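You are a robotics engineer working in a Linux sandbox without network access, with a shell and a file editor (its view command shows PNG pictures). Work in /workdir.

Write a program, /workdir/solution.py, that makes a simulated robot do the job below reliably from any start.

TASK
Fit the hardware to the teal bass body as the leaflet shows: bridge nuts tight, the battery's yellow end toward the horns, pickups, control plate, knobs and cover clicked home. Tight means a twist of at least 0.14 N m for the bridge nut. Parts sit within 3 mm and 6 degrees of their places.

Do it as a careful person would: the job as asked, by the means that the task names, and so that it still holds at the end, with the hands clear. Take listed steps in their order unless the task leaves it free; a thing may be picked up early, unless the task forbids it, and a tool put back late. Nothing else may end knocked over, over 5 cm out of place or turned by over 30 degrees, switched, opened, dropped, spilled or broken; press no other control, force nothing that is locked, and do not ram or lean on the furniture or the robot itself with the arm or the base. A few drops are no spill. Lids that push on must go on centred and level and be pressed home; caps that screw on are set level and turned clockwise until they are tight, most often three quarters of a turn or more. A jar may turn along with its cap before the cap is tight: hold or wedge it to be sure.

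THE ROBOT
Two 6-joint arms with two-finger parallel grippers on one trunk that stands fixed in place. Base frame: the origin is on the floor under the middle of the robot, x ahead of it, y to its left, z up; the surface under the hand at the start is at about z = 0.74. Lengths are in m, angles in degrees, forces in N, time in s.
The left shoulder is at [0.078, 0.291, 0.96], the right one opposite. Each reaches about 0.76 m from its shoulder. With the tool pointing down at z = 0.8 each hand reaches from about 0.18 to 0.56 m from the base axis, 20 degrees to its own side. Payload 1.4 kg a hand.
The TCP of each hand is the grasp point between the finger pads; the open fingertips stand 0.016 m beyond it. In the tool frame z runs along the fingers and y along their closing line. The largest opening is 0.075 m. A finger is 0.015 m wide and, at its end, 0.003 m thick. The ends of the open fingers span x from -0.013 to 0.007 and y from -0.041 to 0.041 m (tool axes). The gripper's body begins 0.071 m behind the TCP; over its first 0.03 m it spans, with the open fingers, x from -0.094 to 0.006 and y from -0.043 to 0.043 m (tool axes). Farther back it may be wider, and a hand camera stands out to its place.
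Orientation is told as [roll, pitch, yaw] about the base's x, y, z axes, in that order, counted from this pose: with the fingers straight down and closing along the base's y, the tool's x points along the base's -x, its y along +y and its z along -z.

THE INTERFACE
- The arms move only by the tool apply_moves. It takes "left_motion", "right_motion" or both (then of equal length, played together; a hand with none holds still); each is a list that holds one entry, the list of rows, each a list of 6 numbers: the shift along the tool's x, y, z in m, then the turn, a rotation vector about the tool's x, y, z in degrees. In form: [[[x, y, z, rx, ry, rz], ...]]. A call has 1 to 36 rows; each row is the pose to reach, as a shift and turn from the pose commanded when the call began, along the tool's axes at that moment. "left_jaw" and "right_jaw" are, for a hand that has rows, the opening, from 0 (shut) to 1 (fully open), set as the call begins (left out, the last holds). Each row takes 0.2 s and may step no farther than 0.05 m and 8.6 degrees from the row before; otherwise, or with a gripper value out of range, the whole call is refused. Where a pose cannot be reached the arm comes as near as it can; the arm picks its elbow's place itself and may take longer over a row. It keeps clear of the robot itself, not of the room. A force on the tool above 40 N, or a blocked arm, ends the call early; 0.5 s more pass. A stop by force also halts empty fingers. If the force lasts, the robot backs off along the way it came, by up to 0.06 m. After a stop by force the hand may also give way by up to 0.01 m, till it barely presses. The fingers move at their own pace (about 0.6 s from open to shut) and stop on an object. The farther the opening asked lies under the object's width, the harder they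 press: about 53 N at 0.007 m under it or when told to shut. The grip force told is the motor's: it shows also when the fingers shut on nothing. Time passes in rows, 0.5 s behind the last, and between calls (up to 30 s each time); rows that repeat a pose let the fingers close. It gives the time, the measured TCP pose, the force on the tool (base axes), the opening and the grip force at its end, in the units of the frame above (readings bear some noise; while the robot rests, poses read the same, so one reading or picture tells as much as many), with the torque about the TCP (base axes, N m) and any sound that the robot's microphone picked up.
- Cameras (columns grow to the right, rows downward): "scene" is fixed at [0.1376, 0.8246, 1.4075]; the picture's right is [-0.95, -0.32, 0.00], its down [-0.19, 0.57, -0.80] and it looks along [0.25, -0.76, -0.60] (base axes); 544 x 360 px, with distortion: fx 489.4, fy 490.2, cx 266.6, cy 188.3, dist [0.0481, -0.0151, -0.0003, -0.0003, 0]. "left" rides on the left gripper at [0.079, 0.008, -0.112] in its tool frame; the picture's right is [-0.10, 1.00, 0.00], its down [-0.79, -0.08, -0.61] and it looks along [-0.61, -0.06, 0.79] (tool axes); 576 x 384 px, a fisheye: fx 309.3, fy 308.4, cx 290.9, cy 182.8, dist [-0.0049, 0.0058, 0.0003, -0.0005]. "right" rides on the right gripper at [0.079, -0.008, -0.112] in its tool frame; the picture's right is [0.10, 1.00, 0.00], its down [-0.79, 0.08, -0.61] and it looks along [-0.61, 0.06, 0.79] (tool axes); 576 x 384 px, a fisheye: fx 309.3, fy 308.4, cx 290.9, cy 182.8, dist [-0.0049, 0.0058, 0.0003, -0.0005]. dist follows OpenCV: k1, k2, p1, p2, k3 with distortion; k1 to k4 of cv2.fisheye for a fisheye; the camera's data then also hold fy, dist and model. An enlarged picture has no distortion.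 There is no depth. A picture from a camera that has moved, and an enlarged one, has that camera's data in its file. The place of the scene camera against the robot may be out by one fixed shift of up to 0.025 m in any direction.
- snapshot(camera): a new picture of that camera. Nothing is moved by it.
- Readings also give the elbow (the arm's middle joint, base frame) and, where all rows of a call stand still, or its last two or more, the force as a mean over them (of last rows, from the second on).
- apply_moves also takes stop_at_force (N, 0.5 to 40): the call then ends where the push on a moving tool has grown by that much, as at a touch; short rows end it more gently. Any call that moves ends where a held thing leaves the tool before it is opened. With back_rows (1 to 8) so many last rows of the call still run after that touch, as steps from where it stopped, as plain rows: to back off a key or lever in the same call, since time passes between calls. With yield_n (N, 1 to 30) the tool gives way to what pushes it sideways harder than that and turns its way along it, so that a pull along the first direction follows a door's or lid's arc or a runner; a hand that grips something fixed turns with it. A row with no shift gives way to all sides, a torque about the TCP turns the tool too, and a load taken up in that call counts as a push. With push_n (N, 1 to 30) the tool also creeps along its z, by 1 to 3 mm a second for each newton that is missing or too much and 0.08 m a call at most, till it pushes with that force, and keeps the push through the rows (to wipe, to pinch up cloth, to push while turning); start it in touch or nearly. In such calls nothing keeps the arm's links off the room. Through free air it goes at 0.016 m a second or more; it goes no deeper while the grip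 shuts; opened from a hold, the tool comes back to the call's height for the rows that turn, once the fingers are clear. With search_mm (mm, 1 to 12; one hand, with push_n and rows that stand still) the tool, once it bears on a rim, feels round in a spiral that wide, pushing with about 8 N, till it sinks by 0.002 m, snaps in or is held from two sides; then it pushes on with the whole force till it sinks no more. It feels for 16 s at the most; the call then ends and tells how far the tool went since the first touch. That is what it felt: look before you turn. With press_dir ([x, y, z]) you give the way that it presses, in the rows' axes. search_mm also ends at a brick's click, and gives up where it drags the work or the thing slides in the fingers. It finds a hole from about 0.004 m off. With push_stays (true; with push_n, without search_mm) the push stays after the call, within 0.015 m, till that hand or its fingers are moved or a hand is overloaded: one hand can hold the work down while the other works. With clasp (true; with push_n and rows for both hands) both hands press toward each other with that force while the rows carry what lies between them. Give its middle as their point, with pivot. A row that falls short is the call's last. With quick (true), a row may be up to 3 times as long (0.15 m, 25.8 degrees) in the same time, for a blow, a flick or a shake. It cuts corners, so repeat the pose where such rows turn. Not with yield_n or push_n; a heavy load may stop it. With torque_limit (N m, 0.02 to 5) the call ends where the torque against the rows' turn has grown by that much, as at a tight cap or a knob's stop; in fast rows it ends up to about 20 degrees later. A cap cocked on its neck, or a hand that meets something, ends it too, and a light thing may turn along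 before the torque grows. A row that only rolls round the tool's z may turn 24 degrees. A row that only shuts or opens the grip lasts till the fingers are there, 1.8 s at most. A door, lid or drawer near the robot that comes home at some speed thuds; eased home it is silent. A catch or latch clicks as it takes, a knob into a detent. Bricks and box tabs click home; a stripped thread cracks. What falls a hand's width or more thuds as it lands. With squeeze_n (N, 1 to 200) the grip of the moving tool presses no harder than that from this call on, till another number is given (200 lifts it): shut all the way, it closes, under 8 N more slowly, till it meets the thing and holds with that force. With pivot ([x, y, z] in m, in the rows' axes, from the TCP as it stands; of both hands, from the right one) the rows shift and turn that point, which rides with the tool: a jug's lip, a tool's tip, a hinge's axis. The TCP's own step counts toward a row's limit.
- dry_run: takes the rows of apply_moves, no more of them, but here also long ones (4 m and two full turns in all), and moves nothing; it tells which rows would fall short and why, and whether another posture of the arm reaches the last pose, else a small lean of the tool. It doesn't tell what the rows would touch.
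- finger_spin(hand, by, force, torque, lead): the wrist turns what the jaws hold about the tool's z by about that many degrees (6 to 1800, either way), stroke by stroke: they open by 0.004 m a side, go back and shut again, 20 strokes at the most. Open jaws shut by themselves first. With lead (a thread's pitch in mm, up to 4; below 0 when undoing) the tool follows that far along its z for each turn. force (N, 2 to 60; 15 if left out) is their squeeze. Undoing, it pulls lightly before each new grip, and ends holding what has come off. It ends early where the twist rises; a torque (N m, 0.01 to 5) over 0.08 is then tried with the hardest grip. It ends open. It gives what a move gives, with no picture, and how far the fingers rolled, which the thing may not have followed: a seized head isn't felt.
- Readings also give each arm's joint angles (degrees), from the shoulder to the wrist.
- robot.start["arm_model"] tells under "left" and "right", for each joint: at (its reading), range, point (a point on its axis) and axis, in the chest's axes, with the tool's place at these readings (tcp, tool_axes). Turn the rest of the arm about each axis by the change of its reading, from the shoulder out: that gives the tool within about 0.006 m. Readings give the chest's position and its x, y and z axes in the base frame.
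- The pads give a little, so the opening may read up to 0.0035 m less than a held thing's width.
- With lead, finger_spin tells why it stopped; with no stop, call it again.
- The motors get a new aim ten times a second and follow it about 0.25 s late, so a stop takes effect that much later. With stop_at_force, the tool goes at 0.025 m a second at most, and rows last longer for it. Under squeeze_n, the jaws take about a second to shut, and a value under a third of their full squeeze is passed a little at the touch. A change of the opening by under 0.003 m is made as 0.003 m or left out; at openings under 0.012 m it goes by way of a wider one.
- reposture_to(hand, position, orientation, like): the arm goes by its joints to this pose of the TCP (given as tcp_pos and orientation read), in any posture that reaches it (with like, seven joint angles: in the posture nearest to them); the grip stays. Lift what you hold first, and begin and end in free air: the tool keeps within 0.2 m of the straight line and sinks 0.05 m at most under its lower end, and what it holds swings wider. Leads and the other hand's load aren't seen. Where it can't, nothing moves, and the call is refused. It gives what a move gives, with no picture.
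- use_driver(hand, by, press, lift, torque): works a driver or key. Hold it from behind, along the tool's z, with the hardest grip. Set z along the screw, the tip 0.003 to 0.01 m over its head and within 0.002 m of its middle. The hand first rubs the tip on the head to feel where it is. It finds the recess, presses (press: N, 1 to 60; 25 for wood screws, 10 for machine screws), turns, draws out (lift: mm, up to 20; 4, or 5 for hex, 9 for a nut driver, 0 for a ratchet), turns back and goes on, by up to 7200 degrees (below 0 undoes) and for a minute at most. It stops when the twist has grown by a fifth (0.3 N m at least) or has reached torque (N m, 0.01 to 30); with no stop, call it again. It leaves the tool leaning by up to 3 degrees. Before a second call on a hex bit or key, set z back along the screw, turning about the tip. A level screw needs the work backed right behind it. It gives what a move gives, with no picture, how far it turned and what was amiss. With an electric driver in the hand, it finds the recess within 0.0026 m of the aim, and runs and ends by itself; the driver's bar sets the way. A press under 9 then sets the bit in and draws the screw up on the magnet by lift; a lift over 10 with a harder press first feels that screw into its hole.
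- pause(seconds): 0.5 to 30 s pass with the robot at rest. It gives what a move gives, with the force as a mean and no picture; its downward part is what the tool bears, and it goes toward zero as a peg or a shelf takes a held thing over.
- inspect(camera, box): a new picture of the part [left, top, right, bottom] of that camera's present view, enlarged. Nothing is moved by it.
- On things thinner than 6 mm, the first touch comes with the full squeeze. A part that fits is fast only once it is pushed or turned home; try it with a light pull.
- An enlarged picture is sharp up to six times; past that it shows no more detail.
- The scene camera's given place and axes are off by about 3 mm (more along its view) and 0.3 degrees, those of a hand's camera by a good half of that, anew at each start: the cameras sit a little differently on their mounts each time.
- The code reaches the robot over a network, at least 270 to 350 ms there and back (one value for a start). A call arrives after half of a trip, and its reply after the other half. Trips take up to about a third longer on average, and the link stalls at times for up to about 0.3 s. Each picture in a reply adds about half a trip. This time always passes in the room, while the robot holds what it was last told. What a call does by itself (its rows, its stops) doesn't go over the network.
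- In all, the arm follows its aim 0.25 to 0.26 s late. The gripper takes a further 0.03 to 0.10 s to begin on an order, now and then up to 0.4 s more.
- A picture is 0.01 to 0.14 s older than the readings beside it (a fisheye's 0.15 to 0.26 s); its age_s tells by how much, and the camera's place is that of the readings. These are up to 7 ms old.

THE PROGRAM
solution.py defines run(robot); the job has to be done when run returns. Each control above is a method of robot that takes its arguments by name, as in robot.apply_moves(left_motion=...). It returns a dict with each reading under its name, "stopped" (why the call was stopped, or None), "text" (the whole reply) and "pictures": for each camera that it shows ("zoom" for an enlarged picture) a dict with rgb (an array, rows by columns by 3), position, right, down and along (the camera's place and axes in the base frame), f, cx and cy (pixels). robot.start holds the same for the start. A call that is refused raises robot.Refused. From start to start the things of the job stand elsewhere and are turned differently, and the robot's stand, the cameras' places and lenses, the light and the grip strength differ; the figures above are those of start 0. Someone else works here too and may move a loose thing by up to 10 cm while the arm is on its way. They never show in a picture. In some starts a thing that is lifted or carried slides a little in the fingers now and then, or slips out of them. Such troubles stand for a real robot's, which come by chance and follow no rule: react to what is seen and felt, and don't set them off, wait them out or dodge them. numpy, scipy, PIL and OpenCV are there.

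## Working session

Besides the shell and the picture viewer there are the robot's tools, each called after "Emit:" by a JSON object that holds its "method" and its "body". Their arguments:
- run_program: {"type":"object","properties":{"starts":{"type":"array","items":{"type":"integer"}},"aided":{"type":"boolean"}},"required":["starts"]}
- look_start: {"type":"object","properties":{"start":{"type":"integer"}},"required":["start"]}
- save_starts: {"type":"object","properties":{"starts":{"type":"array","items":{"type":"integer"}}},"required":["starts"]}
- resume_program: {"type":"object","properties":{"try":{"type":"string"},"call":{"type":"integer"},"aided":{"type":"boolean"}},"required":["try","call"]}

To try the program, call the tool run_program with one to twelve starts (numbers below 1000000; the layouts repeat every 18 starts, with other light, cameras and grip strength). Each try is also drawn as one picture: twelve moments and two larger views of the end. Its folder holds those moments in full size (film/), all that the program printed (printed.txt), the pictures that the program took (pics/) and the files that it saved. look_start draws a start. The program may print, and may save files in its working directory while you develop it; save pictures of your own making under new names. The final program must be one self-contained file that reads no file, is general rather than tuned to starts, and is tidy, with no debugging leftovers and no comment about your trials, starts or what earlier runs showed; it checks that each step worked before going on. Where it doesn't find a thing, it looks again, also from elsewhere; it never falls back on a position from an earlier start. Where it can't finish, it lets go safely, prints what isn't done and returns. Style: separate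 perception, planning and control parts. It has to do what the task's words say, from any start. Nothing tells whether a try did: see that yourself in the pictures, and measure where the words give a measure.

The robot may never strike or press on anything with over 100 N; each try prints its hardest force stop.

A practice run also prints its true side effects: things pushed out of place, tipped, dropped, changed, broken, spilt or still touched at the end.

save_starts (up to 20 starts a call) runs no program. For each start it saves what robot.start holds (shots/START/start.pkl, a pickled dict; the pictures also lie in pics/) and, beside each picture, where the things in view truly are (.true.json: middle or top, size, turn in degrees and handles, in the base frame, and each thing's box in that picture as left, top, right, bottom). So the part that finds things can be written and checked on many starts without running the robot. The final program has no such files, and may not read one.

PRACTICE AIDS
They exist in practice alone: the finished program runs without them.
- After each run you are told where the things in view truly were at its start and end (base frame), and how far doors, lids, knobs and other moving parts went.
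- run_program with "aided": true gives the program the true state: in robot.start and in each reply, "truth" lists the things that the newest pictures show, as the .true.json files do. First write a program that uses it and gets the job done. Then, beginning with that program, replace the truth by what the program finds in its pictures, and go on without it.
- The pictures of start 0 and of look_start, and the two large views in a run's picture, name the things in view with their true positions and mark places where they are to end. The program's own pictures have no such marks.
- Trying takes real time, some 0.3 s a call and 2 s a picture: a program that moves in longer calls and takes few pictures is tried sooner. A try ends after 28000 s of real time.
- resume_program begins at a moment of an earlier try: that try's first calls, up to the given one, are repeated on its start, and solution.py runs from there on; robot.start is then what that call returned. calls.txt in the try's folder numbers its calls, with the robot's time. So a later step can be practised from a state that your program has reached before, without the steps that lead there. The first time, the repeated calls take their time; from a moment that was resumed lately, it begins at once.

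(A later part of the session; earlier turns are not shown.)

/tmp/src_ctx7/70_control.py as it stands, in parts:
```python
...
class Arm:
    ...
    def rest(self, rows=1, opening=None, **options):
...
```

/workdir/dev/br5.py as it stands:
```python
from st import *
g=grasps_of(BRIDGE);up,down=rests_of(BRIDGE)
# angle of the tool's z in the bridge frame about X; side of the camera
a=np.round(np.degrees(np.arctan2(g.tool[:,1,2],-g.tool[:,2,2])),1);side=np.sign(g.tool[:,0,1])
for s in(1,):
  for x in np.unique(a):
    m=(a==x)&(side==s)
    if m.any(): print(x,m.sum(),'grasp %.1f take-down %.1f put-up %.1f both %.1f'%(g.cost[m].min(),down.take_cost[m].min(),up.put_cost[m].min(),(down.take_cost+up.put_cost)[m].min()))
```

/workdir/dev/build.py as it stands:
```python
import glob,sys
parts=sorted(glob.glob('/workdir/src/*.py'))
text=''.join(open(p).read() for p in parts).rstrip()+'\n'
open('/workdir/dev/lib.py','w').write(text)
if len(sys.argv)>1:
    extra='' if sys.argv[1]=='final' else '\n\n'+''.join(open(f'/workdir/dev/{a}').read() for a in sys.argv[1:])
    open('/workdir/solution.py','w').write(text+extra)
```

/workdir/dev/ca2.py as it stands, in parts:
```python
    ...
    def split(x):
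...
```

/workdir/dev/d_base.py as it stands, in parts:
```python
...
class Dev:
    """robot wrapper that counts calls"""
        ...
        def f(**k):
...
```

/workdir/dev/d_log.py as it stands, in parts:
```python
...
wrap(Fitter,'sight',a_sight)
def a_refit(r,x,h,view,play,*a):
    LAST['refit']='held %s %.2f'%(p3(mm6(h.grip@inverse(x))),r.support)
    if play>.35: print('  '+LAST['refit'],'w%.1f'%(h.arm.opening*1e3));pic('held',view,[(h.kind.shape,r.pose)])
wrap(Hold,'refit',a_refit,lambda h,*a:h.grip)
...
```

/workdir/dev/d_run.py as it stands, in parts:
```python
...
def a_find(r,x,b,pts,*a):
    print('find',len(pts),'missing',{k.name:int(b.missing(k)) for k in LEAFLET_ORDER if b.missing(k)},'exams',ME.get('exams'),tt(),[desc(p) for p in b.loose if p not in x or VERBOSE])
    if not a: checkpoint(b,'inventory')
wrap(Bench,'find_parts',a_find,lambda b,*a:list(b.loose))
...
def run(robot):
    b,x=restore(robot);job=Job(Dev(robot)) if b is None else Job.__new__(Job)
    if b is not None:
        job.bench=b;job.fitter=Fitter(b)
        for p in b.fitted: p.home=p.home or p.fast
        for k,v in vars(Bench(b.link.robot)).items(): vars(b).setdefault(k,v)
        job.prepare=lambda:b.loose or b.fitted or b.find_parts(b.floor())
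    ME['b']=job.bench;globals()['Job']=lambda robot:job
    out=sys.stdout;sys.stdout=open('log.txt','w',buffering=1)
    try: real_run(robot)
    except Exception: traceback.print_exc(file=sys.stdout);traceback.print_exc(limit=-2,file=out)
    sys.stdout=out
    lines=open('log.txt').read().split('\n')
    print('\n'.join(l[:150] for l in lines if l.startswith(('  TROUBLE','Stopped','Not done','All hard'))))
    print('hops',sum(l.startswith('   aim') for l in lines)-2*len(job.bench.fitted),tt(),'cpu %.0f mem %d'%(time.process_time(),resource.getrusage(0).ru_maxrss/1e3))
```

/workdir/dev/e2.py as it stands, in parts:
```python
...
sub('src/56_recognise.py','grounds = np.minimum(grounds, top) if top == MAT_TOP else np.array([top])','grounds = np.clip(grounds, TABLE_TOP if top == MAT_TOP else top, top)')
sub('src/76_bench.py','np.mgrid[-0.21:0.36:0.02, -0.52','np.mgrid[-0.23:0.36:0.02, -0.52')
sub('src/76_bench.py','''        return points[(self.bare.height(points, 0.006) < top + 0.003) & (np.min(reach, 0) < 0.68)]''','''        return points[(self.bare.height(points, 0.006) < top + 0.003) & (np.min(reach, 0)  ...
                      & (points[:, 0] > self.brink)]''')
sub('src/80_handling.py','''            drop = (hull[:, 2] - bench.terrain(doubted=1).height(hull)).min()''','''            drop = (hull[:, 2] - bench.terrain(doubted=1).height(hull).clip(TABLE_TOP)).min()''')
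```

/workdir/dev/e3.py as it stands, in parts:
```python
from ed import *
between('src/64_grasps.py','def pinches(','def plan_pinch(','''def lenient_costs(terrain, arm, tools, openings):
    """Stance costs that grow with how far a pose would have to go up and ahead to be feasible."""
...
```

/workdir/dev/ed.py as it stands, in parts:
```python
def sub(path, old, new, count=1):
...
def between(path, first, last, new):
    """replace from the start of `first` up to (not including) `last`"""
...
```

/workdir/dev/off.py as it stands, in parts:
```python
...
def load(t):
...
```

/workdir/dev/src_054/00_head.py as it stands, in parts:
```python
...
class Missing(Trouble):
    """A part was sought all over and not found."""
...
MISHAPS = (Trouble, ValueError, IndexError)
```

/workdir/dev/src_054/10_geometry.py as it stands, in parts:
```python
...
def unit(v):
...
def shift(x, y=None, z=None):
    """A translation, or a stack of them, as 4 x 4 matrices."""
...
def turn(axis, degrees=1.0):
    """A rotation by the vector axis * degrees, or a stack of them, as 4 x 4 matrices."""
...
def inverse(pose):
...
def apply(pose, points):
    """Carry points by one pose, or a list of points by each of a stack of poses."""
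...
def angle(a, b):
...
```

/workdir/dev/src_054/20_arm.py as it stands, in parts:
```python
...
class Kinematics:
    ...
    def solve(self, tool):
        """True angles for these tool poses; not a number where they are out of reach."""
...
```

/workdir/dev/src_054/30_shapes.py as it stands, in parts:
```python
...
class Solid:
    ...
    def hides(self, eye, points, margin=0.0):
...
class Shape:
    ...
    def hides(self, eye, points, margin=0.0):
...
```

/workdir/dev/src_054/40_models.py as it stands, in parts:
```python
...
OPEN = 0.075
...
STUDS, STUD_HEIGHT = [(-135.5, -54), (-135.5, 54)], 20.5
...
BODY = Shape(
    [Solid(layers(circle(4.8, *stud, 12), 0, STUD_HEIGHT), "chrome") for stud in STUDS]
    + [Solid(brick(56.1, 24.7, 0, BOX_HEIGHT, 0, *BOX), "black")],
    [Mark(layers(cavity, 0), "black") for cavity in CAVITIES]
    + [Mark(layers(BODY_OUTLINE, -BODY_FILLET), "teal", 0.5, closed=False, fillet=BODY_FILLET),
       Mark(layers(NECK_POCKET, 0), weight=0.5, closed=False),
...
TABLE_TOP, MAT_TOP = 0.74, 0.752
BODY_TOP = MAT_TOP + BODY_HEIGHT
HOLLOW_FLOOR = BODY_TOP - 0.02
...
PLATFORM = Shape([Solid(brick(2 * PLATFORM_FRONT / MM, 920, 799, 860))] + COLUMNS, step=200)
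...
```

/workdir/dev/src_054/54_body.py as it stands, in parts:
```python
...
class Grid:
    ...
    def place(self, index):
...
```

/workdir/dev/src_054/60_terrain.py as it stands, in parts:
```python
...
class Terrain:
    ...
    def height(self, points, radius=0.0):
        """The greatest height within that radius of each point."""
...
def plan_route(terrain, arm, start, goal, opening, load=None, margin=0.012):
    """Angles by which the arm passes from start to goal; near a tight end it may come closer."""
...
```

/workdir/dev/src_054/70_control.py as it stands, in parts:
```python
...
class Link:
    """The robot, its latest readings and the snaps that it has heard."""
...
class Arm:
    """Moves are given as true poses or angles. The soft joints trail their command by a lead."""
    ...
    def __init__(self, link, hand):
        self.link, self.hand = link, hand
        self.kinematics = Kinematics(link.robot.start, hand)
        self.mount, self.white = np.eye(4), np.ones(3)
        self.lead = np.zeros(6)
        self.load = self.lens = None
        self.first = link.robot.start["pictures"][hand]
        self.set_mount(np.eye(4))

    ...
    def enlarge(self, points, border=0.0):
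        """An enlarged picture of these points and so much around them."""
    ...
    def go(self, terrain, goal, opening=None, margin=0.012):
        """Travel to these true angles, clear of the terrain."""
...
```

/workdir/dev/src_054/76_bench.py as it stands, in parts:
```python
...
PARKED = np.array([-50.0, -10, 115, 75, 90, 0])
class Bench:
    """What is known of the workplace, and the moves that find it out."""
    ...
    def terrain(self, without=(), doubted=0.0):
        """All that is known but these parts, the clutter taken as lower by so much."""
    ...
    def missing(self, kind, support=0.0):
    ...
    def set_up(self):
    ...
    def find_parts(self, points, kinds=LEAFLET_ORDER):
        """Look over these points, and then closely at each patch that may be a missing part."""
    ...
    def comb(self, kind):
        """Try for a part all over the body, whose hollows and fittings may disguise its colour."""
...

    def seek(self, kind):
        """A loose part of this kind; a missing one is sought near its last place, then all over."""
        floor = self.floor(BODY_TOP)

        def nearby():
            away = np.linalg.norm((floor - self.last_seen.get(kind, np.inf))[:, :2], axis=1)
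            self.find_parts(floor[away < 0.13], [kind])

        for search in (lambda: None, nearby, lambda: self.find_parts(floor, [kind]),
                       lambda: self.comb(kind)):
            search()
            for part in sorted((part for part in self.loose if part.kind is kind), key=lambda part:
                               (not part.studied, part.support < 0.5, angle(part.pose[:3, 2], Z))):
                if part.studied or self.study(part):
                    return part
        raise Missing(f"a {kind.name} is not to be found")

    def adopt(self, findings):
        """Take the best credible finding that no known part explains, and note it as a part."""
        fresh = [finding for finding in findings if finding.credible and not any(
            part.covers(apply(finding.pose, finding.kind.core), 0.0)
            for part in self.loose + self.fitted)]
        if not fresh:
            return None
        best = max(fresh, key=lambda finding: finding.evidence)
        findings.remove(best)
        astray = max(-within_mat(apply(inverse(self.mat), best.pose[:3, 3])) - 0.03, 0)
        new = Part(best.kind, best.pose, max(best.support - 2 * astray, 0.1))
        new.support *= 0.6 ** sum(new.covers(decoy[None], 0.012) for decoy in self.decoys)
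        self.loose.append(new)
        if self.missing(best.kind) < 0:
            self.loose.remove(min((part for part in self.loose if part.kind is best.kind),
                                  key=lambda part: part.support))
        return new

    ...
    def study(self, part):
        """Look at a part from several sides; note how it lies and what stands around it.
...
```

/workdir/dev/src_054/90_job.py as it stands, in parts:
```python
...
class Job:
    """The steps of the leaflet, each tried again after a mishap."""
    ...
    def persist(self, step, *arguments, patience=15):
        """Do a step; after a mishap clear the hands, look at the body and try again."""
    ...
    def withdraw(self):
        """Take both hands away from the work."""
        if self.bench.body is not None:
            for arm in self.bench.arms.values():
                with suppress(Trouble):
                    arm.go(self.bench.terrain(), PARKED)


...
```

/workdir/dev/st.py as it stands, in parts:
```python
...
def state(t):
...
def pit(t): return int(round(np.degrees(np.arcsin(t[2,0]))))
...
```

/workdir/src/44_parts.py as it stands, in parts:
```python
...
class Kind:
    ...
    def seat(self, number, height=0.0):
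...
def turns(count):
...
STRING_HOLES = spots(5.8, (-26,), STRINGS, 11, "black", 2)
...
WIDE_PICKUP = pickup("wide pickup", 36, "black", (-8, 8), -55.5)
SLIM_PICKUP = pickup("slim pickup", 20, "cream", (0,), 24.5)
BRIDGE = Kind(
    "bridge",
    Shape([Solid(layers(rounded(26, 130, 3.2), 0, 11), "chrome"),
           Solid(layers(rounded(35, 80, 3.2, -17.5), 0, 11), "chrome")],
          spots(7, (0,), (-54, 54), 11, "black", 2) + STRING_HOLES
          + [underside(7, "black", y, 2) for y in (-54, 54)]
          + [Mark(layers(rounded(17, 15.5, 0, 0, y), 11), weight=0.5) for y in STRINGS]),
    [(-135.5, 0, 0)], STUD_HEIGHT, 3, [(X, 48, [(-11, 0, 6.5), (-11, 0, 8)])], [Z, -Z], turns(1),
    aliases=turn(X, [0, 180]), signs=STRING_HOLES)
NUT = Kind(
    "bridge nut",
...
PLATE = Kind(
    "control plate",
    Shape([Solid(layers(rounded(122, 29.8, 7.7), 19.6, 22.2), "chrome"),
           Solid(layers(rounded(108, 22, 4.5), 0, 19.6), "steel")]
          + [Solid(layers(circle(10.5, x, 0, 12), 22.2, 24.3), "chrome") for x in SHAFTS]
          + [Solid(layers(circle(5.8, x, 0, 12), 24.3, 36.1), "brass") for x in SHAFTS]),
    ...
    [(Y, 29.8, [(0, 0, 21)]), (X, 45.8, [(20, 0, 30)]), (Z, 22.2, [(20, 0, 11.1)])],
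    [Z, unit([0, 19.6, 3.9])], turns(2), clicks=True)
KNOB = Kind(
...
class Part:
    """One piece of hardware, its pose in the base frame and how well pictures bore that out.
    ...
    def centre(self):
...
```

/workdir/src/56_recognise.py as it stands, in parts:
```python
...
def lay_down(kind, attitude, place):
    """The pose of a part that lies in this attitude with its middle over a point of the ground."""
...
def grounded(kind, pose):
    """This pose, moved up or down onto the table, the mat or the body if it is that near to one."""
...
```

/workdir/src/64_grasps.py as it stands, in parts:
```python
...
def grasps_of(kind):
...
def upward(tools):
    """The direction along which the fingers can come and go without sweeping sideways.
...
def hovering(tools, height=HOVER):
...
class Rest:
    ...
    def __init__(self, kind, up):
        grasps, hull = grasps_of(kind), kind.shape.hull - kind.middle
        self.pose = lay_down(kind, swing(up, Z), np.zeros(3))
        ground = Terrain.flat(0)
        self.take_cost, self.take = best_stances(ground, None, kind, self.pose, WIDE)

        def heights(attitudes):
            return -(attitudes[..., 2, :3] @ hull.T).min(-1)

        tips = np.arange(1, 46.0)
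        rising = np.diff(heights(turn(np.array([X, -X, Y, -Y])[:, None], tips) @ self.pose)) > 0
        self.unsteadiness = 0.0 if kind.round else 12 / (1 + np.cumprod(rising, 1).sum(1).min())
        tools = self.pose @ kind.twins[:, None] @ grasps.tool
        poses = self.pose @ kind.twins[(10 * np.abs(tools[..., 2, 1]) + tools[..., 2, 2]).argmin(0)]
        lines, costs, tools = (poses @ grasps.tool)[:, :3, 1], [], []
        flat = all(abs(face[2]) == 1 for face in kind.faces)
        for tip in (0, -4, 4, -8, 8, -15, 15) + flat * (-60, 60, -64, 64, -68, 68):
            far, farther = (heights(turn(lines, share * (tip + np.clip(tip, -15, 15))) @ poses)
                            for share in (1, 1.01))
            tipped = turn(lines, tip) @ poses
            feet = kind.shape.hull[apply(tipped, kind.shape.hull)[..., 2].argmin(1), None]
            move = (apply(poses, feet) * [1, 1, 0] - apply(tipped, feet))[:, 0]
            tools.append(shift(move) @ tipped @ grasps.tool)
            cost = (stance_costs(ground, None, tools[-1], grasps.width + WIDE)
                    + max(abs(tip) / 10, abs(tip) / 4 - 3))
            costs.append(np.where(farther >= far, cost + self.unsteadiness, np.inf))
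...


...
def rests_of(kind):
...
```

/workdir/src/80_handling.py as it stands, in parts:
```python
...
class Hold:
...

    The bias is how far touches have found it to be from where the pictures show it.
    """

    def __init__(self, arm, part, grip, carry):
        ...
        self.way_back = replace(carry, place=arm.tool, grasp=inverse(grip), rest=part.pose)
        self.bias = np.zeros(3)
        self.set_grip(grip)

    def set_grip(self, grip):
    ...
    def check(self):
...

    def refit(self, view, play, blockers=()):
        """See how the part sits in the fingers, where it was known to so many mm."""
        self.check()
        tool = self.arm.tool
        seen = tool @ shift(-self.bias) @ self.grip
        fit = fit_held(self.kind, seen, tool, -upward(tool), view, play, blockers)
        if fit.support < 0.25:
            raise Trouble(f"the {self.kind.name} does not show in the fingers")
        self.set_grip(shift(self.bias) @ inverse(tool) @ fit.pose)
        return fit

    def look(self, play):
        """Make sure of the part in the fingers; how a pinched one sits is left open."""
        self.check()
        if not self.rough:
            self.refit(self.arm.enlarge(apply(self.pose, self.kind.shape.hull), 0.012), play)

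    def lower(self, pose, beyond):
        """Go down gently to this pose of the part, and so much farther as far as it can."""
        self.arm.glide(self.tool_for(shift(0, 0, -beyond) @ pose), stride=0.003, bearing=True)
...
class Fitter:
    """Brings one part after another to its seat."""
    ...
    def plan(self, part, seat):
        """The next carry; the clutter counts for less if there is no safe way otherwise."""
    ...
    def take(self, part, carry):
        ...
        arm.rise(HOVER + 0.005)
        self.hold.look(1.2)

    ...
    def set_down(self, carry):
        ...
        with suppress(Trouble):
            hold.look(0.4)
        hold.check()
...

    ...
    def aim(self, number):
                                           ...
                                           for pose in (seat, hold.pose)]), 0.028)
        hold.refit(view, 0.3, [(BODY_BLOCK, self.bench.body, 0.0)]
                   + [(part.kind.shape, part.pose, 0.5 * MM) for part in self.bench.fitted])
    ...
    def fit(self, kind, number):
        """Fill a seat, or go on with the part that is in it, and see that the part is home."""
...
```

```bash
cd /workdir; cat > /tmp/e4.py <<'E'
from ed import *
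sub('src/44_parts.py','''    [(-135.5, 0, 0)], STUD_HEIGHT, 3, [(X, 48, [(-11, 0, 6.5), (-11, 0, 8)])], [Z, -Z], turns(1),
    aliases=turn(X, [0, 180]), signs=STRING_HOLES)
''','''    [(-135.5, 0, 0)], STUD_HEIGHT, 3, [(X, 48, [(-11, 0, z) for z in (3, 6.5, 8)])], [Z, -Z],
    turns(1), aliases=turn(X, [0, 180]), signs=STRING_HOLES)
''')
E
cd dev && PYTHONPATH=. python3 /tmp/e4.py; cd ..; python3 dev/build.py; export OMP_NUM_THREADS=1; python3 dev/br5.py | awk '$1<=-112 || $1>=112'; timeout 500 python3 dev/br4.py 2>&1 | grep -v Warn
```

```text
-172.5 12 grasp 0.5 take-down 0.0 put-up inf both inf
-165.0 12 grasp 0.5 take-down 0.1 put-up inf both inf
-157.5 12 grasp 0.5 take-down 0.2 put-up inf both inf
-150.0 12 grasp 0.4 take-down 0.3 put-up inf both inf
-142.5 12 grasp 0.4 take-down inf put-up inf both inf
-135.0 12 grasp 0.4 take-down inf put-up 16.3 both inf
-127.5 12 grasp 0.5 take-down inf put-up 14.7 both inf
-120.0 12 grasp 0.5 take-down inf put-up 13.5 both inf
-112.5 12 grasp 0.5 take-down inf put-up 13.2 both inf
112.5 12 grasp 0.5 take-down inf put-up 13.2 both inf
120.0 12 grasp 0.5 take-down inf put-up 13.5 both inf
127.5 12 grasp 0.5 take-down 1.7 put-up 15.4 both 17.1
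135.0 12 grasp 0.5 take-down 1.5 put-up inf both inf
142.5 12 grasp 0.5 take-down 0.5 put-up inf both inf
150.0 12 grasp 0.5 take-down 0.3 put-up inf both inf
157.5 12 grasp 0.5 take-down 0.2 put-up inf both inf
165.0 12 grasp 0.6 take-down 0.1 put-up inf both inf
172.5 12 grasp 0.6 take-down 0.0 put-up inf both inf
180.0 12 grasp 0.6 take-down 0.0 put-up inf both inf
443.8 0 [360. 339. 758.]  left c29.3 w48 o59 -7>-8 [375. 272. 763.] tip 180 route 2 2s
443.8 1 [ 316. -227.  757.]  right c22.9 w48 o59 -53>59 [ 300. -287.  752.] tip 68 route 4 1s
411.3 0 [388. 277. 758.]  left c29.2 w48 o59 7>7 [362. 250. 763.] tip 180 route 2 1s
411.3 1 [249. 270. 757.]  left c29.3 w48 o59 7>8 [324. 256. 763.] tip 180 route 2 1s
376.5 0 [330. 148. 758.]  left c29.3 w48 o59 8>7 [291. 186. 763.] tip 180 route 2 1s
376.5 1 [301. 138. 757.]  left c29.3 w48 o59 7>7 [291. 186. 763.] tip 180 route 2 1s
371.2 0 [369. 297. 758.]  left c23.2 w48 o59 -52>59 [374. 262. 752.] tip 68 route 4 1s
371.2 1 [ 297. -222.  757.]  right c30.7 w48 o59 -22>-18 [ 499. -357.  763.] tip 176 route 2 1s
319.9 0 [329. 250. 758.]  left c29.4 w48 o59 -8>-8 [497. 221. 763.] tip 180 route 2 1s
319.9 1 [281. 231. 757.]  left c23.4 w48 o59 -53>59 [278. 220. 752.] tip 68 route 4 1s
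400.5 0 [425. 198. 758.]  left c23.1 w48 o59 -60>60 [384. 238. 752.] tip 59 route 4 1s
400.5 1 [ 419. -131.  797.]  left c24.3 w48 o54 -52>59 [384. 238. 752.] tip 68 route 4 1s
472.0 0 [631. 348. 758.]  left c23.1 w48 o59 -53>59 [336. 322. 752.] tip 68 route 4 1s
472.0 1 [432. 170. 797.]  left c24.0 w48 o54 -52>59 [336. 325. 752.] tip 68 route 4 1s
506.1 0 [396. 196. 758.]  left c23.2 w48 o59 -52>59 [396. 202. 752.] tip 68 route 4 1s
506.1 1 [522. 209. 757.]  left c23.0 w48 o59 -53>59 [374. 193. 752.] tip 68 route 4 1s
483.9 0 [293. 203. 758.]  left c29.3 w48 o59 -7>-8 [484. 206. 763.] tip 180 route 2 1s
483.9 1 [368.  48. 797.]  left c23.1 w48 o59 -52>59 [540. 241. 752.] tip 68 route 4 1s
471.6 0 [291. 240. 755.]  left c30.2 w48 o59 -2>0 [472. 288. 763.] tip 180 route 2 1s
471.6 1 [522. 252. 757.]  left c22.9 w48 o59 -53>59 [470. 241. 752.] tip 68 route 4 1s
371.8 0 [375. 245. 758.]  left c23.3 w48 o59 -52>59 [360. 238. 752.] tip 68 route 4 1s
371.8 1 [336. 249. 757.]  left c23.0 w48 o59 -52>59 [360. 238. 752.] tip 68 route 4 1s
433.5 0 [208. 329. 758.]  left c31.4 w48 o54 15>11 [419. 367. 763.] tip 175 route 5 1s
433.5 1 [319. 351. 757.]  left c29.4 w48 o59 7>8 [419. 367. 763.] tip 180 route 2 1s
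424.0 0 [377. 299. 758.]  left c23.3 w48 o59 -52>59 [480. 304. 752.] tip 68 route 4 1s
424.0 1 [399. 299. 757.]  left c23.1 w48 o59 -52>59 [480. 304. 752.] tip 68 route 4 1s
435.7 0 [403. 127. 750.] Drag
435.7 1 [676. 161. 757.]  left c31.6 w48 o59 -38>-38 [386. 142. 763.] tip 180 route 4 1s
388.5 0 [276. 248. 758.]  left c29.2 w48 o59 8>7 [355. 111. 803.] tip 180 route 4 1s
388.5 1 [417. 241. 757.]  left c29.3 w48 o59 7>7 [355. 111. 803.] tip 180 route 4 1s
398.1 0 [376. 245. 758.]  left c23.3 w48 o59 -53>59 [360. 238. 752.] tip 68 route 4 1s
398.1 1 [498. 264. 757.]  left c31.1 w48 o54 -23>-23 [395. 246. 763.] tip 180 route 2 1s
470.6 0 [362. 383. 758.]  left c23.0 w48 o59 -53>60 [315. 356. 752.] tip 68 route 4 1s
470.6 1 [322. 374. 757.]  left c23.2 w48 o59 -53>60 [315. 356. 752.] tip 68 route 4 1s
478.7 0 [409. 252. 758.]  left c23.2 w48 o59 -52>59 [396. 253. 752.] tip 68 route 4 1s
478.7 1 [470.  98. 797.]  left c29.5 w48 o59 -8>-8 [395. 258. 763.] tip 180 route 4 1s
```

```bash
cd /workdir; cat > /tmp/e5.py <<'E'
from ed import *
sub('src/64_grasps.py','''flat * (-60, 60, -64, 64, -68, 68):
            far, farther = (heights(turn(lines, share * (tip + np.clip(tip, -15, 15))) @ poses)
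                            for share in (1, 1.01))
''','''flat * (-60, 60, -67, 67, -74, 74):
            far, farther = (heights(turn(lines, share * np.clip(tip, -38, 38)) @ poses)
                            for share in (2, 2.2))
''')
E
cd dev && PYTHONPATH=. python3 /tmp/e5.py; cd ..; python3 dev/build.py; export OMP_NUM_THREADS=1; python3 dev/br5.py | awk '$1<=-112 || $1>=112' | grep -v "both inf"
cat > dev/br4.py <<'E'
from st import *
TS='443.8 411.3 376.5 371.2 319.9 400.5 472.0 506.1 483.9 471.6 371.8 433.5 424.0 435.7 388.5 398.1 470.6 478.7'.split()
rng=np.random.default_rng(1)
for t in TS:
    b=state(t);f=Fitter(b);br=[p for p in b.loose if p.kind is BRIDGE][0]
    for p in [p for p in b.loose if p.kind in(WIDE_PICKUP,SLIM_PICKUP)]: b.loose.remove(p);p.number=0;b.seat(p)
    for trial in range(3):
        T=b.terrain([br],1)
        while True:
            at=apply(b.body,np.array([rng.uniform(-.3,.2),rng.uniform(-.2,.2),0]));at[2]=T.height(at)
            br.pose=lay_down(BRIDGE,turn(Z,rng.uniform(0,360))@turn(X,180),at)
            if min(abs(at[2]-MAT_TOP),abs(at[2]-BODY_TOP))<.001 and np.abs(T.height(apply(br.pose,BRIDGE.shape.skin),.003)-at[2]).max()<.002: break
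        s=[]
        for step in range(6):
            c=f.plan(br,b.body@BRIDGE.seat(0))
            if c is None or isinstance(c,Drag): s.append(type(c).__name__);break
            pose=c.place@inverse(c.grasp);arm=b.arms[c.hand].kinematics
            q0=arm.solve(hovering(c.pick,.04));q1=arm.solve(hovering(c.place));load=apply(inverse(c.grasp),np.vstack([BRIDGE.shape.hull,BRIDGE.shape.skin[::4]]))
            T=b.terrain([br],.015);w=plan_route(T,arm,q0,q1,c.width,load,.008) or plan_route(T,arm,q0,q1,c.width,load,.003)
            s.append('R'*c.rough+'%d>%d/%d%s'%(pit(c.pick),pit(c.place),angle(pose[:3,2],Z),'' if w else ' NOROUTE'))
            if c.rest is None: s.append('ok');break
            br.pose=grounded(BRIDGE,shift(*rng.normal(0,.002,2),0)@c.rest@turn(rng.normal(0,[.4,.4,2])))
        print(t,trial,*s,flush=True)
E
timeout 560 python3 dev/br4.py 2>&1 | grep -v Warn
```

```text
127.5 12 grasp 0.5 take-down 1.7 put-up 15.3 both 17.0
135.0 12 grasp 0.5 take-down 1.5 put-up 17.1 both 18.6
443.8 0 -53>60/66 0>0/0 ok
443.8 1 -8>-8/180 -52>60/66 0>0/0 ok
443.8 2 22>22/180 -52>60/66 -7>-8/0 ok
411.3 0 22>22/180 -51>60/66 8>8/0 ok
411.3 1 -53>60/66 -1>0/0 ok
411.3 2 -8>-8/180 -52>60/66 -1>0/0 ok
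376.5 0 -45>61/74 0>0/0 ok
376.5 1 -52>60/66 0>0/0 ok
376.5 2 -45>61/74 -1>0/0 ok
371.2 0 -8>-8/180 -53>60/66 -7>-8/0 ok
371.2 1 -53>60/66 -8>-8/0 ok
371.2 2 -52>60/66 -7>-8/0 ok
319.9 0 -45>61/74 -16>-15/0 ok
319.9 1 -45>61/74 -15>-15/0 ok
319.9 2 -45>61/74 -8>-8/0 ok
400.5 0 7>7/180 -53>60/66 -7>-8/0 ok
400.5 1 -7>-8/180 -53>60/66 -7>-8/0 ok
400.5 2 R-25>-25/180 -60>60/59 -16>-15/0 ok
472.0 0 -23>-23/180 -53>60/66 0>0/0 ok
472.0 1 -8>-8/180 -45>61/74 -8>-8/0 ok
472.0 2 -53>60/66 -8>-8/0 ok
506.1 0 7>7/180 -52>60/66 -7>-8/0 ok
506.1 1 -7>-8/180 -53>60/66 -7>-8/0 ok
506.1 2 -45>61/74 -8>-8/0 ok
483.9 0 -45>61/74 -7>-8/0 ok
483.9 1 Drag
483.9 2 -53>60/66 -8>-8/0 ok
471.6 0 -52>60/66 7>8/0 ok
471.6 1 -7>-8/180 -52>60/66 8>8/0 ok
471.6 2 -8>-8/180 -52>60/66 0>0/0 ok
371.8 0 -53>60/66 -8>-8/0 ok
371.8 1 -53>60/66 -7>-8/0 ok
371.8 2 -53>60/66 -7>-8/0 ok
433.5 0 -53>60/66 0>0/0 ok
433.5 1 7>8/180 -52>60/66 -7>-8/0 ok
433.5 2 -45>61/74 -1>0/0 ok
424.0 0 -52>60/66 -8>-8/0 ok
424.0 1 R-40>-40/180 -52>60/66 -7>-8/0 ok
424.0 2 -7>-8/180 -53>60/66 -7>-8/0 ok
435.7 0 -53>60/66 -15>-15/0 ok
435.7 1 -23>-19/176 -53>60/66 -15>-15/0 ok
435.7 2 -60>60/59 -15>-15/0 ok
388.5 0 -53>60/66 -7>-8/0 ok
388.5 1 7>7/180 -52>60/66 8>8/0 ok
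388.5 2 -15>-15/180 -52>60/66 -8>-8/0 ok
398.1 0 R-11>-11/180 -8>-8/180 8>8/180 -53>60/66 -8>-8/0 ok
398.1 1 -45>61/74 -1>0/0 ok
398.1 2 -52>60/66 -7>-8/0 ok
470.6 0 -52>60/66 -8>-8/0 ok
470.6 1 R-7>-7/180 -45>61/74 -15>-15/0 ok
470.6 2 -45>61/74 -7>-8/0 ok
478.7 0 7>7/180 -52>60/66 -7>-8/0 ok
478.7 1 -15>-15/180 -52>60/66 -7>-8/0 ok
478.7 2 R-6>-6/180 -46>61/74 -8>-8/0 ok
```

```bash
cd /workdir; cat > /tmp/e6.py <<'E'
from ed import *
between('src/76_bench.py','    def seek(self, kind):','    def adopt(self','''    def seek(self, kind):
        """A loose part of this kind; a missing one is sought near its last place, then all over.

        One that was lost or lies on the body comes first, as it may be in the way of the others.
        """
        floor = self.floor(BODY_TOP)
        deferred = list(self.loose) if kind in self.last_seen and self.missing(kind) else []

        def nearby():
            away = np.linalg.norm((floor - self.last_seen.get(kind, np.inf))[:, :2], axis=1)
            self.find_parts(floor[away < 0.13], [kind])

        def order(part):
            return (part.centre[2] < HOLLOW_FLOOR + 0.004, not part.studied, part.support < 0.5,
                    angle(part.pose[:3, 2], Z))

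        for search in (lambda: None, nearby, lambda: self.find_parts(floor, [kind]),
                       lambda: self.comb(kind), deferred.clear):
            search()
            for part in sorted(self.loose, key=order):
                if part.kind is kind and part not in deferred and (part.studied or self.study(part)):
                    return part
        raise Missing(f"a {kind.name} is not to be found")

''')
sub('src/76_bench.py','''                if part.kind is kind and part not in deferred and (part.studied or self.study(part)):
                    return part
''','''                wanted = part.kind is kind and part not in deferred
                if wanted and (part.studied or self.study(part)):
                    return part
''')
sub('src/80_handling.py','''    The bias is how far touches have found it to be from where the pictures show it.
''','''    The grip is known to within the play (mm). The bias is how far touches have found the part to
    be from where the pictures show it.
''')
sub('src/80_handling.py','''        self.bias = np.zeros(3)
''','''        self.play, self.bias = 1.2, np.zeros(3)
''')
sub('src/80_handling.py','''    def refit(self, view, play, blockers=()):
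        """See how the part sits in the fingers, where it was known to so many mm."""
''','''    def refit(self, view, blockers=()):
        """See how the part sits in the fingers."""
''')
sub('src/80_handling.py','''-upward(tool), view, play, blockers)
''','''-upward(tool), view, self.play, blockers)
''')
sub('src/80_handling.py','''        self.set_grip(shift(self.bias) @ inverse(tool) @ fit.pose)
        return fit

    def look(self, play):
        """Make sure of the part in the fingers; how a pinched one sits is left open."""
        self.check()
        if not self.rough:
            self.refit(self.arm.enlarge(apply(self.pose, self.kind.shape.hull), 0.012), play)
''','''        self.set_grip(shift(self.bias) @ inverse(tool) @ fit.pose)
        self.play = 0.3
        return fit

    def look(self):
        """Make sure of the part in the fingers, unless it is only pinched or behind the platform."""
        self.check()
        eye, hull = apply(self.arm.tool, self.arm.lens.eye), apply(self.pose, self.kind.shape.hull)
        if not (self.rough or PLATFORM.hides(eye, hull, 0.003).mean() > 0.2):
            self.refit(self.arm.enlarge(hull, 0.012))
''')
sub('src/80_handling.py','unless it is only pinched or behind the platform','unless it is pinched or behind the platform')
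sub('src/80_handling.py','self.hold.look(1.2)','self.hold.look()')
sub('src/80_handling.py','hold.look(0.4)','hold.look()')
sub('src/80_handling.py','''hold.refit(view, 0.3, [(BODY''','''hold.refit(view, [(BODY''')
sub('dev/d_log.py','def a_refit(r,x,h,view,play,*a):','def a_refit(r,x,h,view,*a):')
sub('dev/d_log.py','if play>.35:','if not a:')
sub('src/44_parts.py','[Z, unit([0, 19.6, 3.9])]','[Z, unit([0, 19.6, 3.9]), unit([0, 13.9, -12])]')
sub('src/90_job.py','''        """Take both hands away from the work."""
        if self.bench.body is not None:
            for arm in self.bench.arms.values():
                with suppress(Trouble):
                    arm.go(self.bench.terrain(), PARKED)
''','''        """Take both hands away from the work, and then back to where they began."""
        arms = self.bench.arms.values()
        if self.bench.body is not None:
            for arm, goal in [(arm, PARKED) for arm in arms] + [(arm, arm.home) for arm in arms]:
                with suppress(*MISHAPS):
                    arm.go(self.bench.terrain(), goal, OPEN)
''')
sub('src/70_control.py','''        self.first = link.robot.start["pictures"][hand]
''','''        self.home, self.first = self.angles, link.robot.start["pictures"][hand]
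''')
sub('dev/d_run.py','''        job.prepare=''','''        for h,a in b.arms.items(): vars(a).setdefault('home',Arm(Link(b.link.robot),h).home)
        job.prepare=''')
E
cd dev && PYTHONPATH=. python3 /tmp/e6.py; cd ..; python3 dev/build.py; python3 dev/names.py; export OMP_NUM_THREADS=1; cat > dev/pt1.py <<'E'
from st import *
g=grasps_of(PLATE)
for r in rests_of(PLATE):
    print(r.unsteadiness,[(w,np.isfinite(r.take_cost[g.width==w]).sum(),round(r.take_cost[g.width==w].min(),1),np.isfinite(r.put_cost[g.width==w]).sum()) for w in np.unique(g.width)])
R=rests_of(PLATE)
for a in R: print([round((a.take_cost+b.put_cost+g.cost).min(),1) for b in R])
E
python3 dev/pt1.py; cat src/20_arm.py | sed -n 1,60p
```

```text
undefined {}
unused []
unused attrs []
long []
0.3870967741935484 [(np.float64(0.0222), np.int64(0), np.float64(inf), np.int64(0)), (np.float64(0.0298), np.int64(92), np.float64(0.0), np.int64(140)), (np.float64(0.0458), np.int64(40), np.float64(0.0), np.int64(40))]
0.4444444444444444 [(np.float64(0.0222), np.int64(76), np.float64(0.6), np.int64(122)), (np.float64(0.0298), np.int64(0), np.float64(inf), np.int64(0)), (np.float64(0.0458), np.int64(12), np.float64(0.4), np.int64(26))]
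0.48 [(np.float64(0.0222), np.int64(0), np.float64(inf), np.int64(0)), (np.float64(0.0298), np.int64(0), np.float64(inf), np.int64(0)), (np.float64(0.0458), np.int64(0), np.float64(inf), np.int64(0))]
[np.float64(1.1), np.float64(3.7), np.float64(inf)]
[np.float64(4.2), np.float64(2.5), np.float64(inf)]
[np.float64(inf), np.float64(inf), np.float64(inf)]
# ======================================================================================
# Models: the arm
# ======================================================================================

class Kinematics:
    """One arm. It truly stands off its readings: in its foot, its joints and its hand."""

    LOW = np.array([-148.0, -88, 2, -88, 2, -118])
    HIGH = np.array([173.0, 118, 175, 88, 178, 118])
    HUB, UPPER, FORE, KINK, WRIST, PALM, CRANK = 0.02, 0.264, 0.245, 0.06, 0.074, 0.1663, 0.044
    STIFFNESS = np.radians([80, 80, 80, 10, 10, 10])
    # How large its errors may be (mm, degrees): the joints' offsets and sag, foot and hand.
    SPREAD = np.r_[[1.5] * 3, [3.0] * 3, [0.7] * 3, 10, 10, 4, 0.5, 0.5, [1.0] * 3, [0.25] * 3]

    def __init__(self, start, hand):
        self.side = 1 if hand == "left" else -1
        points = np.array(start["arm_model"][hand]["point"])
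        self.base = np.array([points[0, 0], points[0, 1], points[1, 2]]) + start["chest position"]
        self.set_errors(np.zeros(len(self.SPREAD)))
        self.ideal = copy(self)

    def set_errors(self, errors):
        self.errors = errors
        self.offset, self.sag, foot, lean, slip, skew = np.split(errors, [6, 9, 12, 14, 17])
        self.foot = shift(self.base + foot * MM) @ turn(np.r_[lean, 0])
        self.hand = shift(slip * MM) @ turn(skew)

    def links(self, q):
        """Frames of the elbow, the two wrist joints and the tool at these true angles."""
        q, s = np.moveaxis(np.asarray(q, float), -1, 0), self.side
        elbow = (self.foot @ turn(Z, -s * q[0]) @ shift(self.HUB, 0, 0) @ turn(Y, q[1])
                 @ shift(0, 0, self.UPPER) @ turn(Y, q[2]))
        wrist = elbow @ shift(-self.KINK, 0, self.FORE) @ turn(Y, q[3])
        palm = wrist @ shift(0, 0, self.WRIST) @ turn(X, -s * (q[4] - 90))
        tool = palm @ turn(Z, -s * q[5]) @ shift(self.CRANK, 0, self.PALM) @ self.hand
        return elbow, wrist, palm, tool

    def forward(self, q):
        return self.links(q)[-1]

    def solve(self, tool):
        """True angles for these tool poses; not a number where they are out of reach."""
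        tool = inverse(self.foot) @ tool @ inverse(self.hand)
        x, z = tool[..., :3, 0], tool[..., :3, 2]
        pivot = tool[..., :3, 3] - self.CRANK * x - self.PALM * z
        azimuth = np.arctan2(pivot[..., 1], pivot[..., 0])
        out = np.stack([np.cos(azimuth), np.sin(azimuth), 0 * azimuth], -1)
        across = np.cross(Z, out)
        pitch = np.arctan2((z * out).sum(-1), z[..., 2]) % (2 * np.pi)
        a = (pivot * out).sum(-1) - self.HUB - self.WRIST * np.sin(pitch)
        b = pivot[..., 2] - self.WRIST * np.cos(pitch)
        fore = np.hypot(self.FORE, self.KINK)
        cosine = (a * a + b * b - self.UPPER ** 2 - fore ** 2) / (2 * self.UPPER * fore)
        bend = np.arccos(np.where(np.abs(cosine) < 1, cosine, np.nan))
        shoulder = np.arctan2(a, b) - np.arctan2(fore * np.sin(bend),
                                                 self.UPPER + fore * np.cos(bend))
        elbow = bend + np.arctan2(self.KINK, self.FORE)
        yaw = np.arcsin(np.clip((z * across).sum(-1), -1, 1))
        zero = out * np.cos(pitch)[..., None] - Z * np.sin(pitch)[..., None]
        roll = np.arctan2((x * np.cross(z, zero)).sum(-1), (x * zero).sum(-1))
```

Emit:
{"method": "save_starts", "body": {"starts": [155]}}

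```text
shots/155: start.pkl, pics/000_scene.true.json, pics/000_right.true.json, pics/000_left.true.json
```

```bash
cd /workdir
cat > dev/d_155.py <<'E'

def restore(robot):
    b=Bench(Dev(robot,pickle.load(open('/workdir/shots/155/start.pkl','rb'))));b.link.readings=robot.start;ME['b']=b
    b.set_up()
    for k in (WIDE_PICKUP,SLIM_PICKUP): b.seat(Part(k,None,number=0,fast=True,home=True))
    b.find_parts(b.floor())
    return b,None
Job.assemble=lambda job:job.persist(job.fitter.fit,BRIDGE,0)
E
python3 dev/build.py d_base.py d_log.py d_run.py d_155.py; sed -n '325,341p' runs/054_start155/calls.txt
```

```text
325 984.3 s inspect
326 988.7 s apply_moves
327 990.3 s apply_moves
328 992.6 s apply_moves
329 994.1 s apply_moves
330 995.7 s apply_moves
331 997.6 s apply_moves
332 1002.8 s apply_moves
333 1005.1 s apply_moves
334 1005.6 s inspect
335 1007.6 s apply_moves
336 1009.1 s apply_moves
337 1011.1 s apply_moves
338 1012.8 s apply_moves
339 1015.0 s apply_moves
340 1015.4 s inspect
341 1021.7 s apply_moves
```

Emit:
{"method": "resume_program", "body": {"try": "054_start155", "call": 341, "aided": true}}

```text
start 155: the program ran to its end; ended at 2041 s after 312 calls; force stops 0; side effects: none; picture: runs/056_start155/film.png
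truly, at the start (base frame, m): bass body middle [0.493, -0.074, 0.782], turned -90.0 degrees; bass bridge middle [0.428, 0.198, 0.757], turned -90.0 degrees; string saddle middle [0.422, 0.258, 0.762], turned -136.0 degrees; string saddle middle [0.325, 0.014, 0.753], turned 44.0 degrees; string saddle middle [0.523, 0.244, 0.762], turned 19.0 degrees; string saddle middle [0.572, 0.152, 0.762], turned 130.0 degrees; bass battery middle [0.698, -0.331, 0.765], turned -96.0 degrees; wide pickup middle [0.413, -0.34, 0.768], turned -90.0 degrees; slim pickup middle [0.381, -0.44, 0.762], turned -60.0 degrees; bridge nut middle [0.572, 0.295, 0.759], turned -25.0 degrees; bridge nut middle [0.491, 0.302, 0.759], turned 98.0 degrees; control plate middle [0.597, -0.406, 0.766], turned 100.0 degrees; dome knob middle [0.553, -0.3, 0.761], turned -143.0 degrees; dome knob middle [0.679, -0.389, 0.761], turned 170.0 degrees; dome knob middle [0.445, -0.413, 0.761], turned -146.0 degrees; battery cover middle [0.697, -0.44, 0.758], turned -22.0 degrees
truly, at the end (base frame, m): bass body middle [0.493, -0.074, 0.782], turned -90.0 degrees; bass bridge middle [0.495, 0.072, 0.797], turned -90.0 degrees; string saddle middle [0.422, 0.258, 0.762], turned -136.0 degrees; string saddle middle [0.325, 0.014, 0.753], turned 44.0 degrees; string saddle middle [0.523, 0.244, 0.762], turned 19.0 degrees; string saddle middle [0.572, 0.152, 0.762], turned 130.0 degrees; bass battery middle [0.698, -0.331, 0.765], turned -96.0 degrees; wide pickup middle [0.496, -0.02, 0.788], turned -90.0 degrees; slim pickup middle [0.496, -0.1, 0.788], turned 90.0 degrees; bridge nut middle [0.572, 0.295, 0.759], turned -25.0 degrees; bridge nut middle [0.491, 0.302, 0.759], turned 98.0 degrees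; control plate middle [0.597, -0.406, 0.766], turned 100.0 degrees; dome knob middle [0.553, -0.3, 0.761], turned -143.0 degrees; dome knob middle [0.679, -0.389, 0.761], turned 170.0 degrees; dome knob middle [0.445, -0.413, 0.761], turned -146.0 degrees; battery cover middle [0.697, -0.44, 0.758], turned -22.0 degrees
misses (2.2 3.1 1.9 3.2 2.8 1.3 3.2 1.2 2.3 1.4 2.7)
CHECKPOINT set_up call 55 t 1167.8
  exam broken (597 -412 760) 136 ['control plate (609 -409 763) T53 s0.62', 'battery cover (578 -422 772) T72 s0.65']
  exam pale (449 -417 760) 33 ['knob (448 -417 762) T0 s0.70']
  exam pale (682 -393 760) 32 ['battery cover (703 -442 765) T0 s0.85', 'knob (684 -391 767) T1 s0.69']
  exam yellow (701 -346 760) 27 ['battery (703 -332 765) T0 s0.69']
  exam pale (557 -303 760) 27 ['knob (557 -305 762) T1 s0.71']
  exam broken (683 -526 760) 139 []
  exam pale (380 -111 760) 28 []
  exam pale (352 -17 760) 15 []
  exam pale (369 -77 760) 14 []
  exam yellow (574 151 760) 37 ['saddle (572 151 762) T0 s0.65']
  exam pale (568 293 760) 37 ['bridge nut (571 296 759) T0 s0.69']
  exam yellow (324 23 760) 35 ['saddle (324 12 753) T29 s0.76']
  exam yellow (523 242 760) 32 ['saddle (522 245 762) T0 s0.67']
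  exam pale (489 304 760) 29 ['bridge nut (488 303 759) T0 s0.71']
  exam pale (421 258 760) 26 ['saddle (422 258 762) T1 s0.62']
  exam pale (524 136 760) 60 []
  exam pale (347 43 760) 54 []
  exam pale (635 -529 760) 103 []
  exam broken (552 -559 760) 183 []
  exam broken (650 -560 760) 183 []
  exam pale (660 -486 760) 37 []
  exam pale (553 -520 760) 71 []
find 843 missing {'bridge': 1} exams 22 [124|818] ['control plate (609 -409 763) T53 s0.62', 'knob (448 -417 762) T0 s0.70', 'battery cover (703 -442 765) T0 s0.85', 'knob (684 -391 767) T1 s0.69', 'battery (703 -332 765) T0 s0.69', 'knob (557 -305 762) T1 s0.71', 'saddle (572 151 762) T0 s0.65', 'bridge nut (571 296 759) T0 s0.69', 'saddle (324 12 753) T29 s0.76', 'saddle (522 245 762) T0 s0.67', 'bridge nut (488 303 759) T0 s0.71', 'saddle (422 258 762) T1 s0.62']
CHECKPOINT inventory call 125 t 1469.0
Not done: bridge nut, bridge nut, saddle, saddle, saddle, saddle, control plate, knob, knob, knob, battery, battery cover.
hops -2 [312|1324] cpu 429 mem 544
```

```bash
cd /workdir; cut -c1-220 runs/056_start155/log.txt | head -80
```

```text
== bridge 0
find 0 missing {'bridge': 1} exams 22 [125|820] []
  exam broken (541 -521 760) 123 []
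  exam pale (576 -418 760) 100 []
  exam broken (316 -389 760) 96 []
  exam pale (350 -3 760) 86 ['bridge (364 -31 752) T176 s0.59']
find 1076 missing {} exams 26 [164|917] ['bridge (364 -31 752) T176 s0.59']
  NOT STUDIED [173|938] bridge (364 -31 752) T176 s0.59 n 3 sup 0.43 col 1.00 sure 2.2
  NOT STUDIED [185|976] bridge (355 -16 798) T179 s0.49 n 3 sup 0.35 col 0.88 sure 1.9
  study [230|1217] bridge (491 78 809) T148 s1.00 n 3 sup 0.79 col 0.99 sure 2.3
  plan [230|1220] left  c32.8 r4.6 w48 o59 6>7 rest (386 190 763)
  sight (-0.9 0.1 0.1) 1.4 deg sup 0.84
  held (0.3 -0.6 0.3 -1.0 0.3 0.2) 0.84 w47.6
  held (-0.1 0.3 -0.1 -0.4 -0.1 0.0) 0.83 w47.6
  plan [248|1241] left  c23.1 r2.9 w48 o59 -52>60 rest (384 238 752)
  sight (2.2 -0.3 -0.8) 0.4 deg sup 0.78
  held (0.1 0.4 0.5 0.3 0.2 0.2) 0.82 w47.6
  held (0.4 -0.4 -0.2 -0.0 -0.1 -0.1) 0.84 w47.6
  study [275|1273] bridge (369 236 758) T0 s1.00 n 3 sup 0.78 col 1.00 sure 3.6
  plan [275|1273] left  c1.8 r1.3 w48 o59 -8>-8 
  sight (0.7 -1.1 -0.6) 0.4 deg sup 0.80
  held (-0.1 -0.1 0.7 -0.2 0.1 -0.2) 0.78 w47.6
   aim off (0.2 2.0 7.9 0.4 0.3 0.3) z 840.9 held (-0.1 -0.4 -0.3 0.1 0.0 -0.0) 0.80 seat (-0.8 -0.8 -0.1) 0.80 0.81
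   aim off (-0.0 -0.4 4.7 -0.0 -0.2 -0.2) z 838.1 held (-0.1 0.1 0.0 -0.0 0.0 0.1) 0.80 seat (-0.3 -0.9 0.3) 0.80 0.80
   aim off (2.2 -1.6 0.8 -0.2 -0.1 -0.2) z 833.1 held (-0.0 -0.1 0.2 0.1 0.3 -0.0) 0.82 seat (0.1 0.6 -1.0) 0.80 0.78
   gauge bias (-0.5 -0.1 0.9) z 833.1
   aim off (-0.9 0.6 -17.1 0.1 -0.4 -0.1) z 815.6 held (-0.4 0.8 -1.3 0.1 -0.5 -0.1) 0.78 seat (-0.6 0.9 -0.1) 0.80 0.76
   bear 4 (1.1 -0.1 0.3) 0.4 deg F (-0 -0 2)
  measure [307|1318] -0.3 col 0.96 [([0.495, 0.072, 0.797], 0)]
CHECKPOINT bridge call 308 t 2028.0
Not done: bridge nut, bridge nut, saddle, saddle, saddle, saddle, control plate, knob, knob, knob, battery, battery cover.
```

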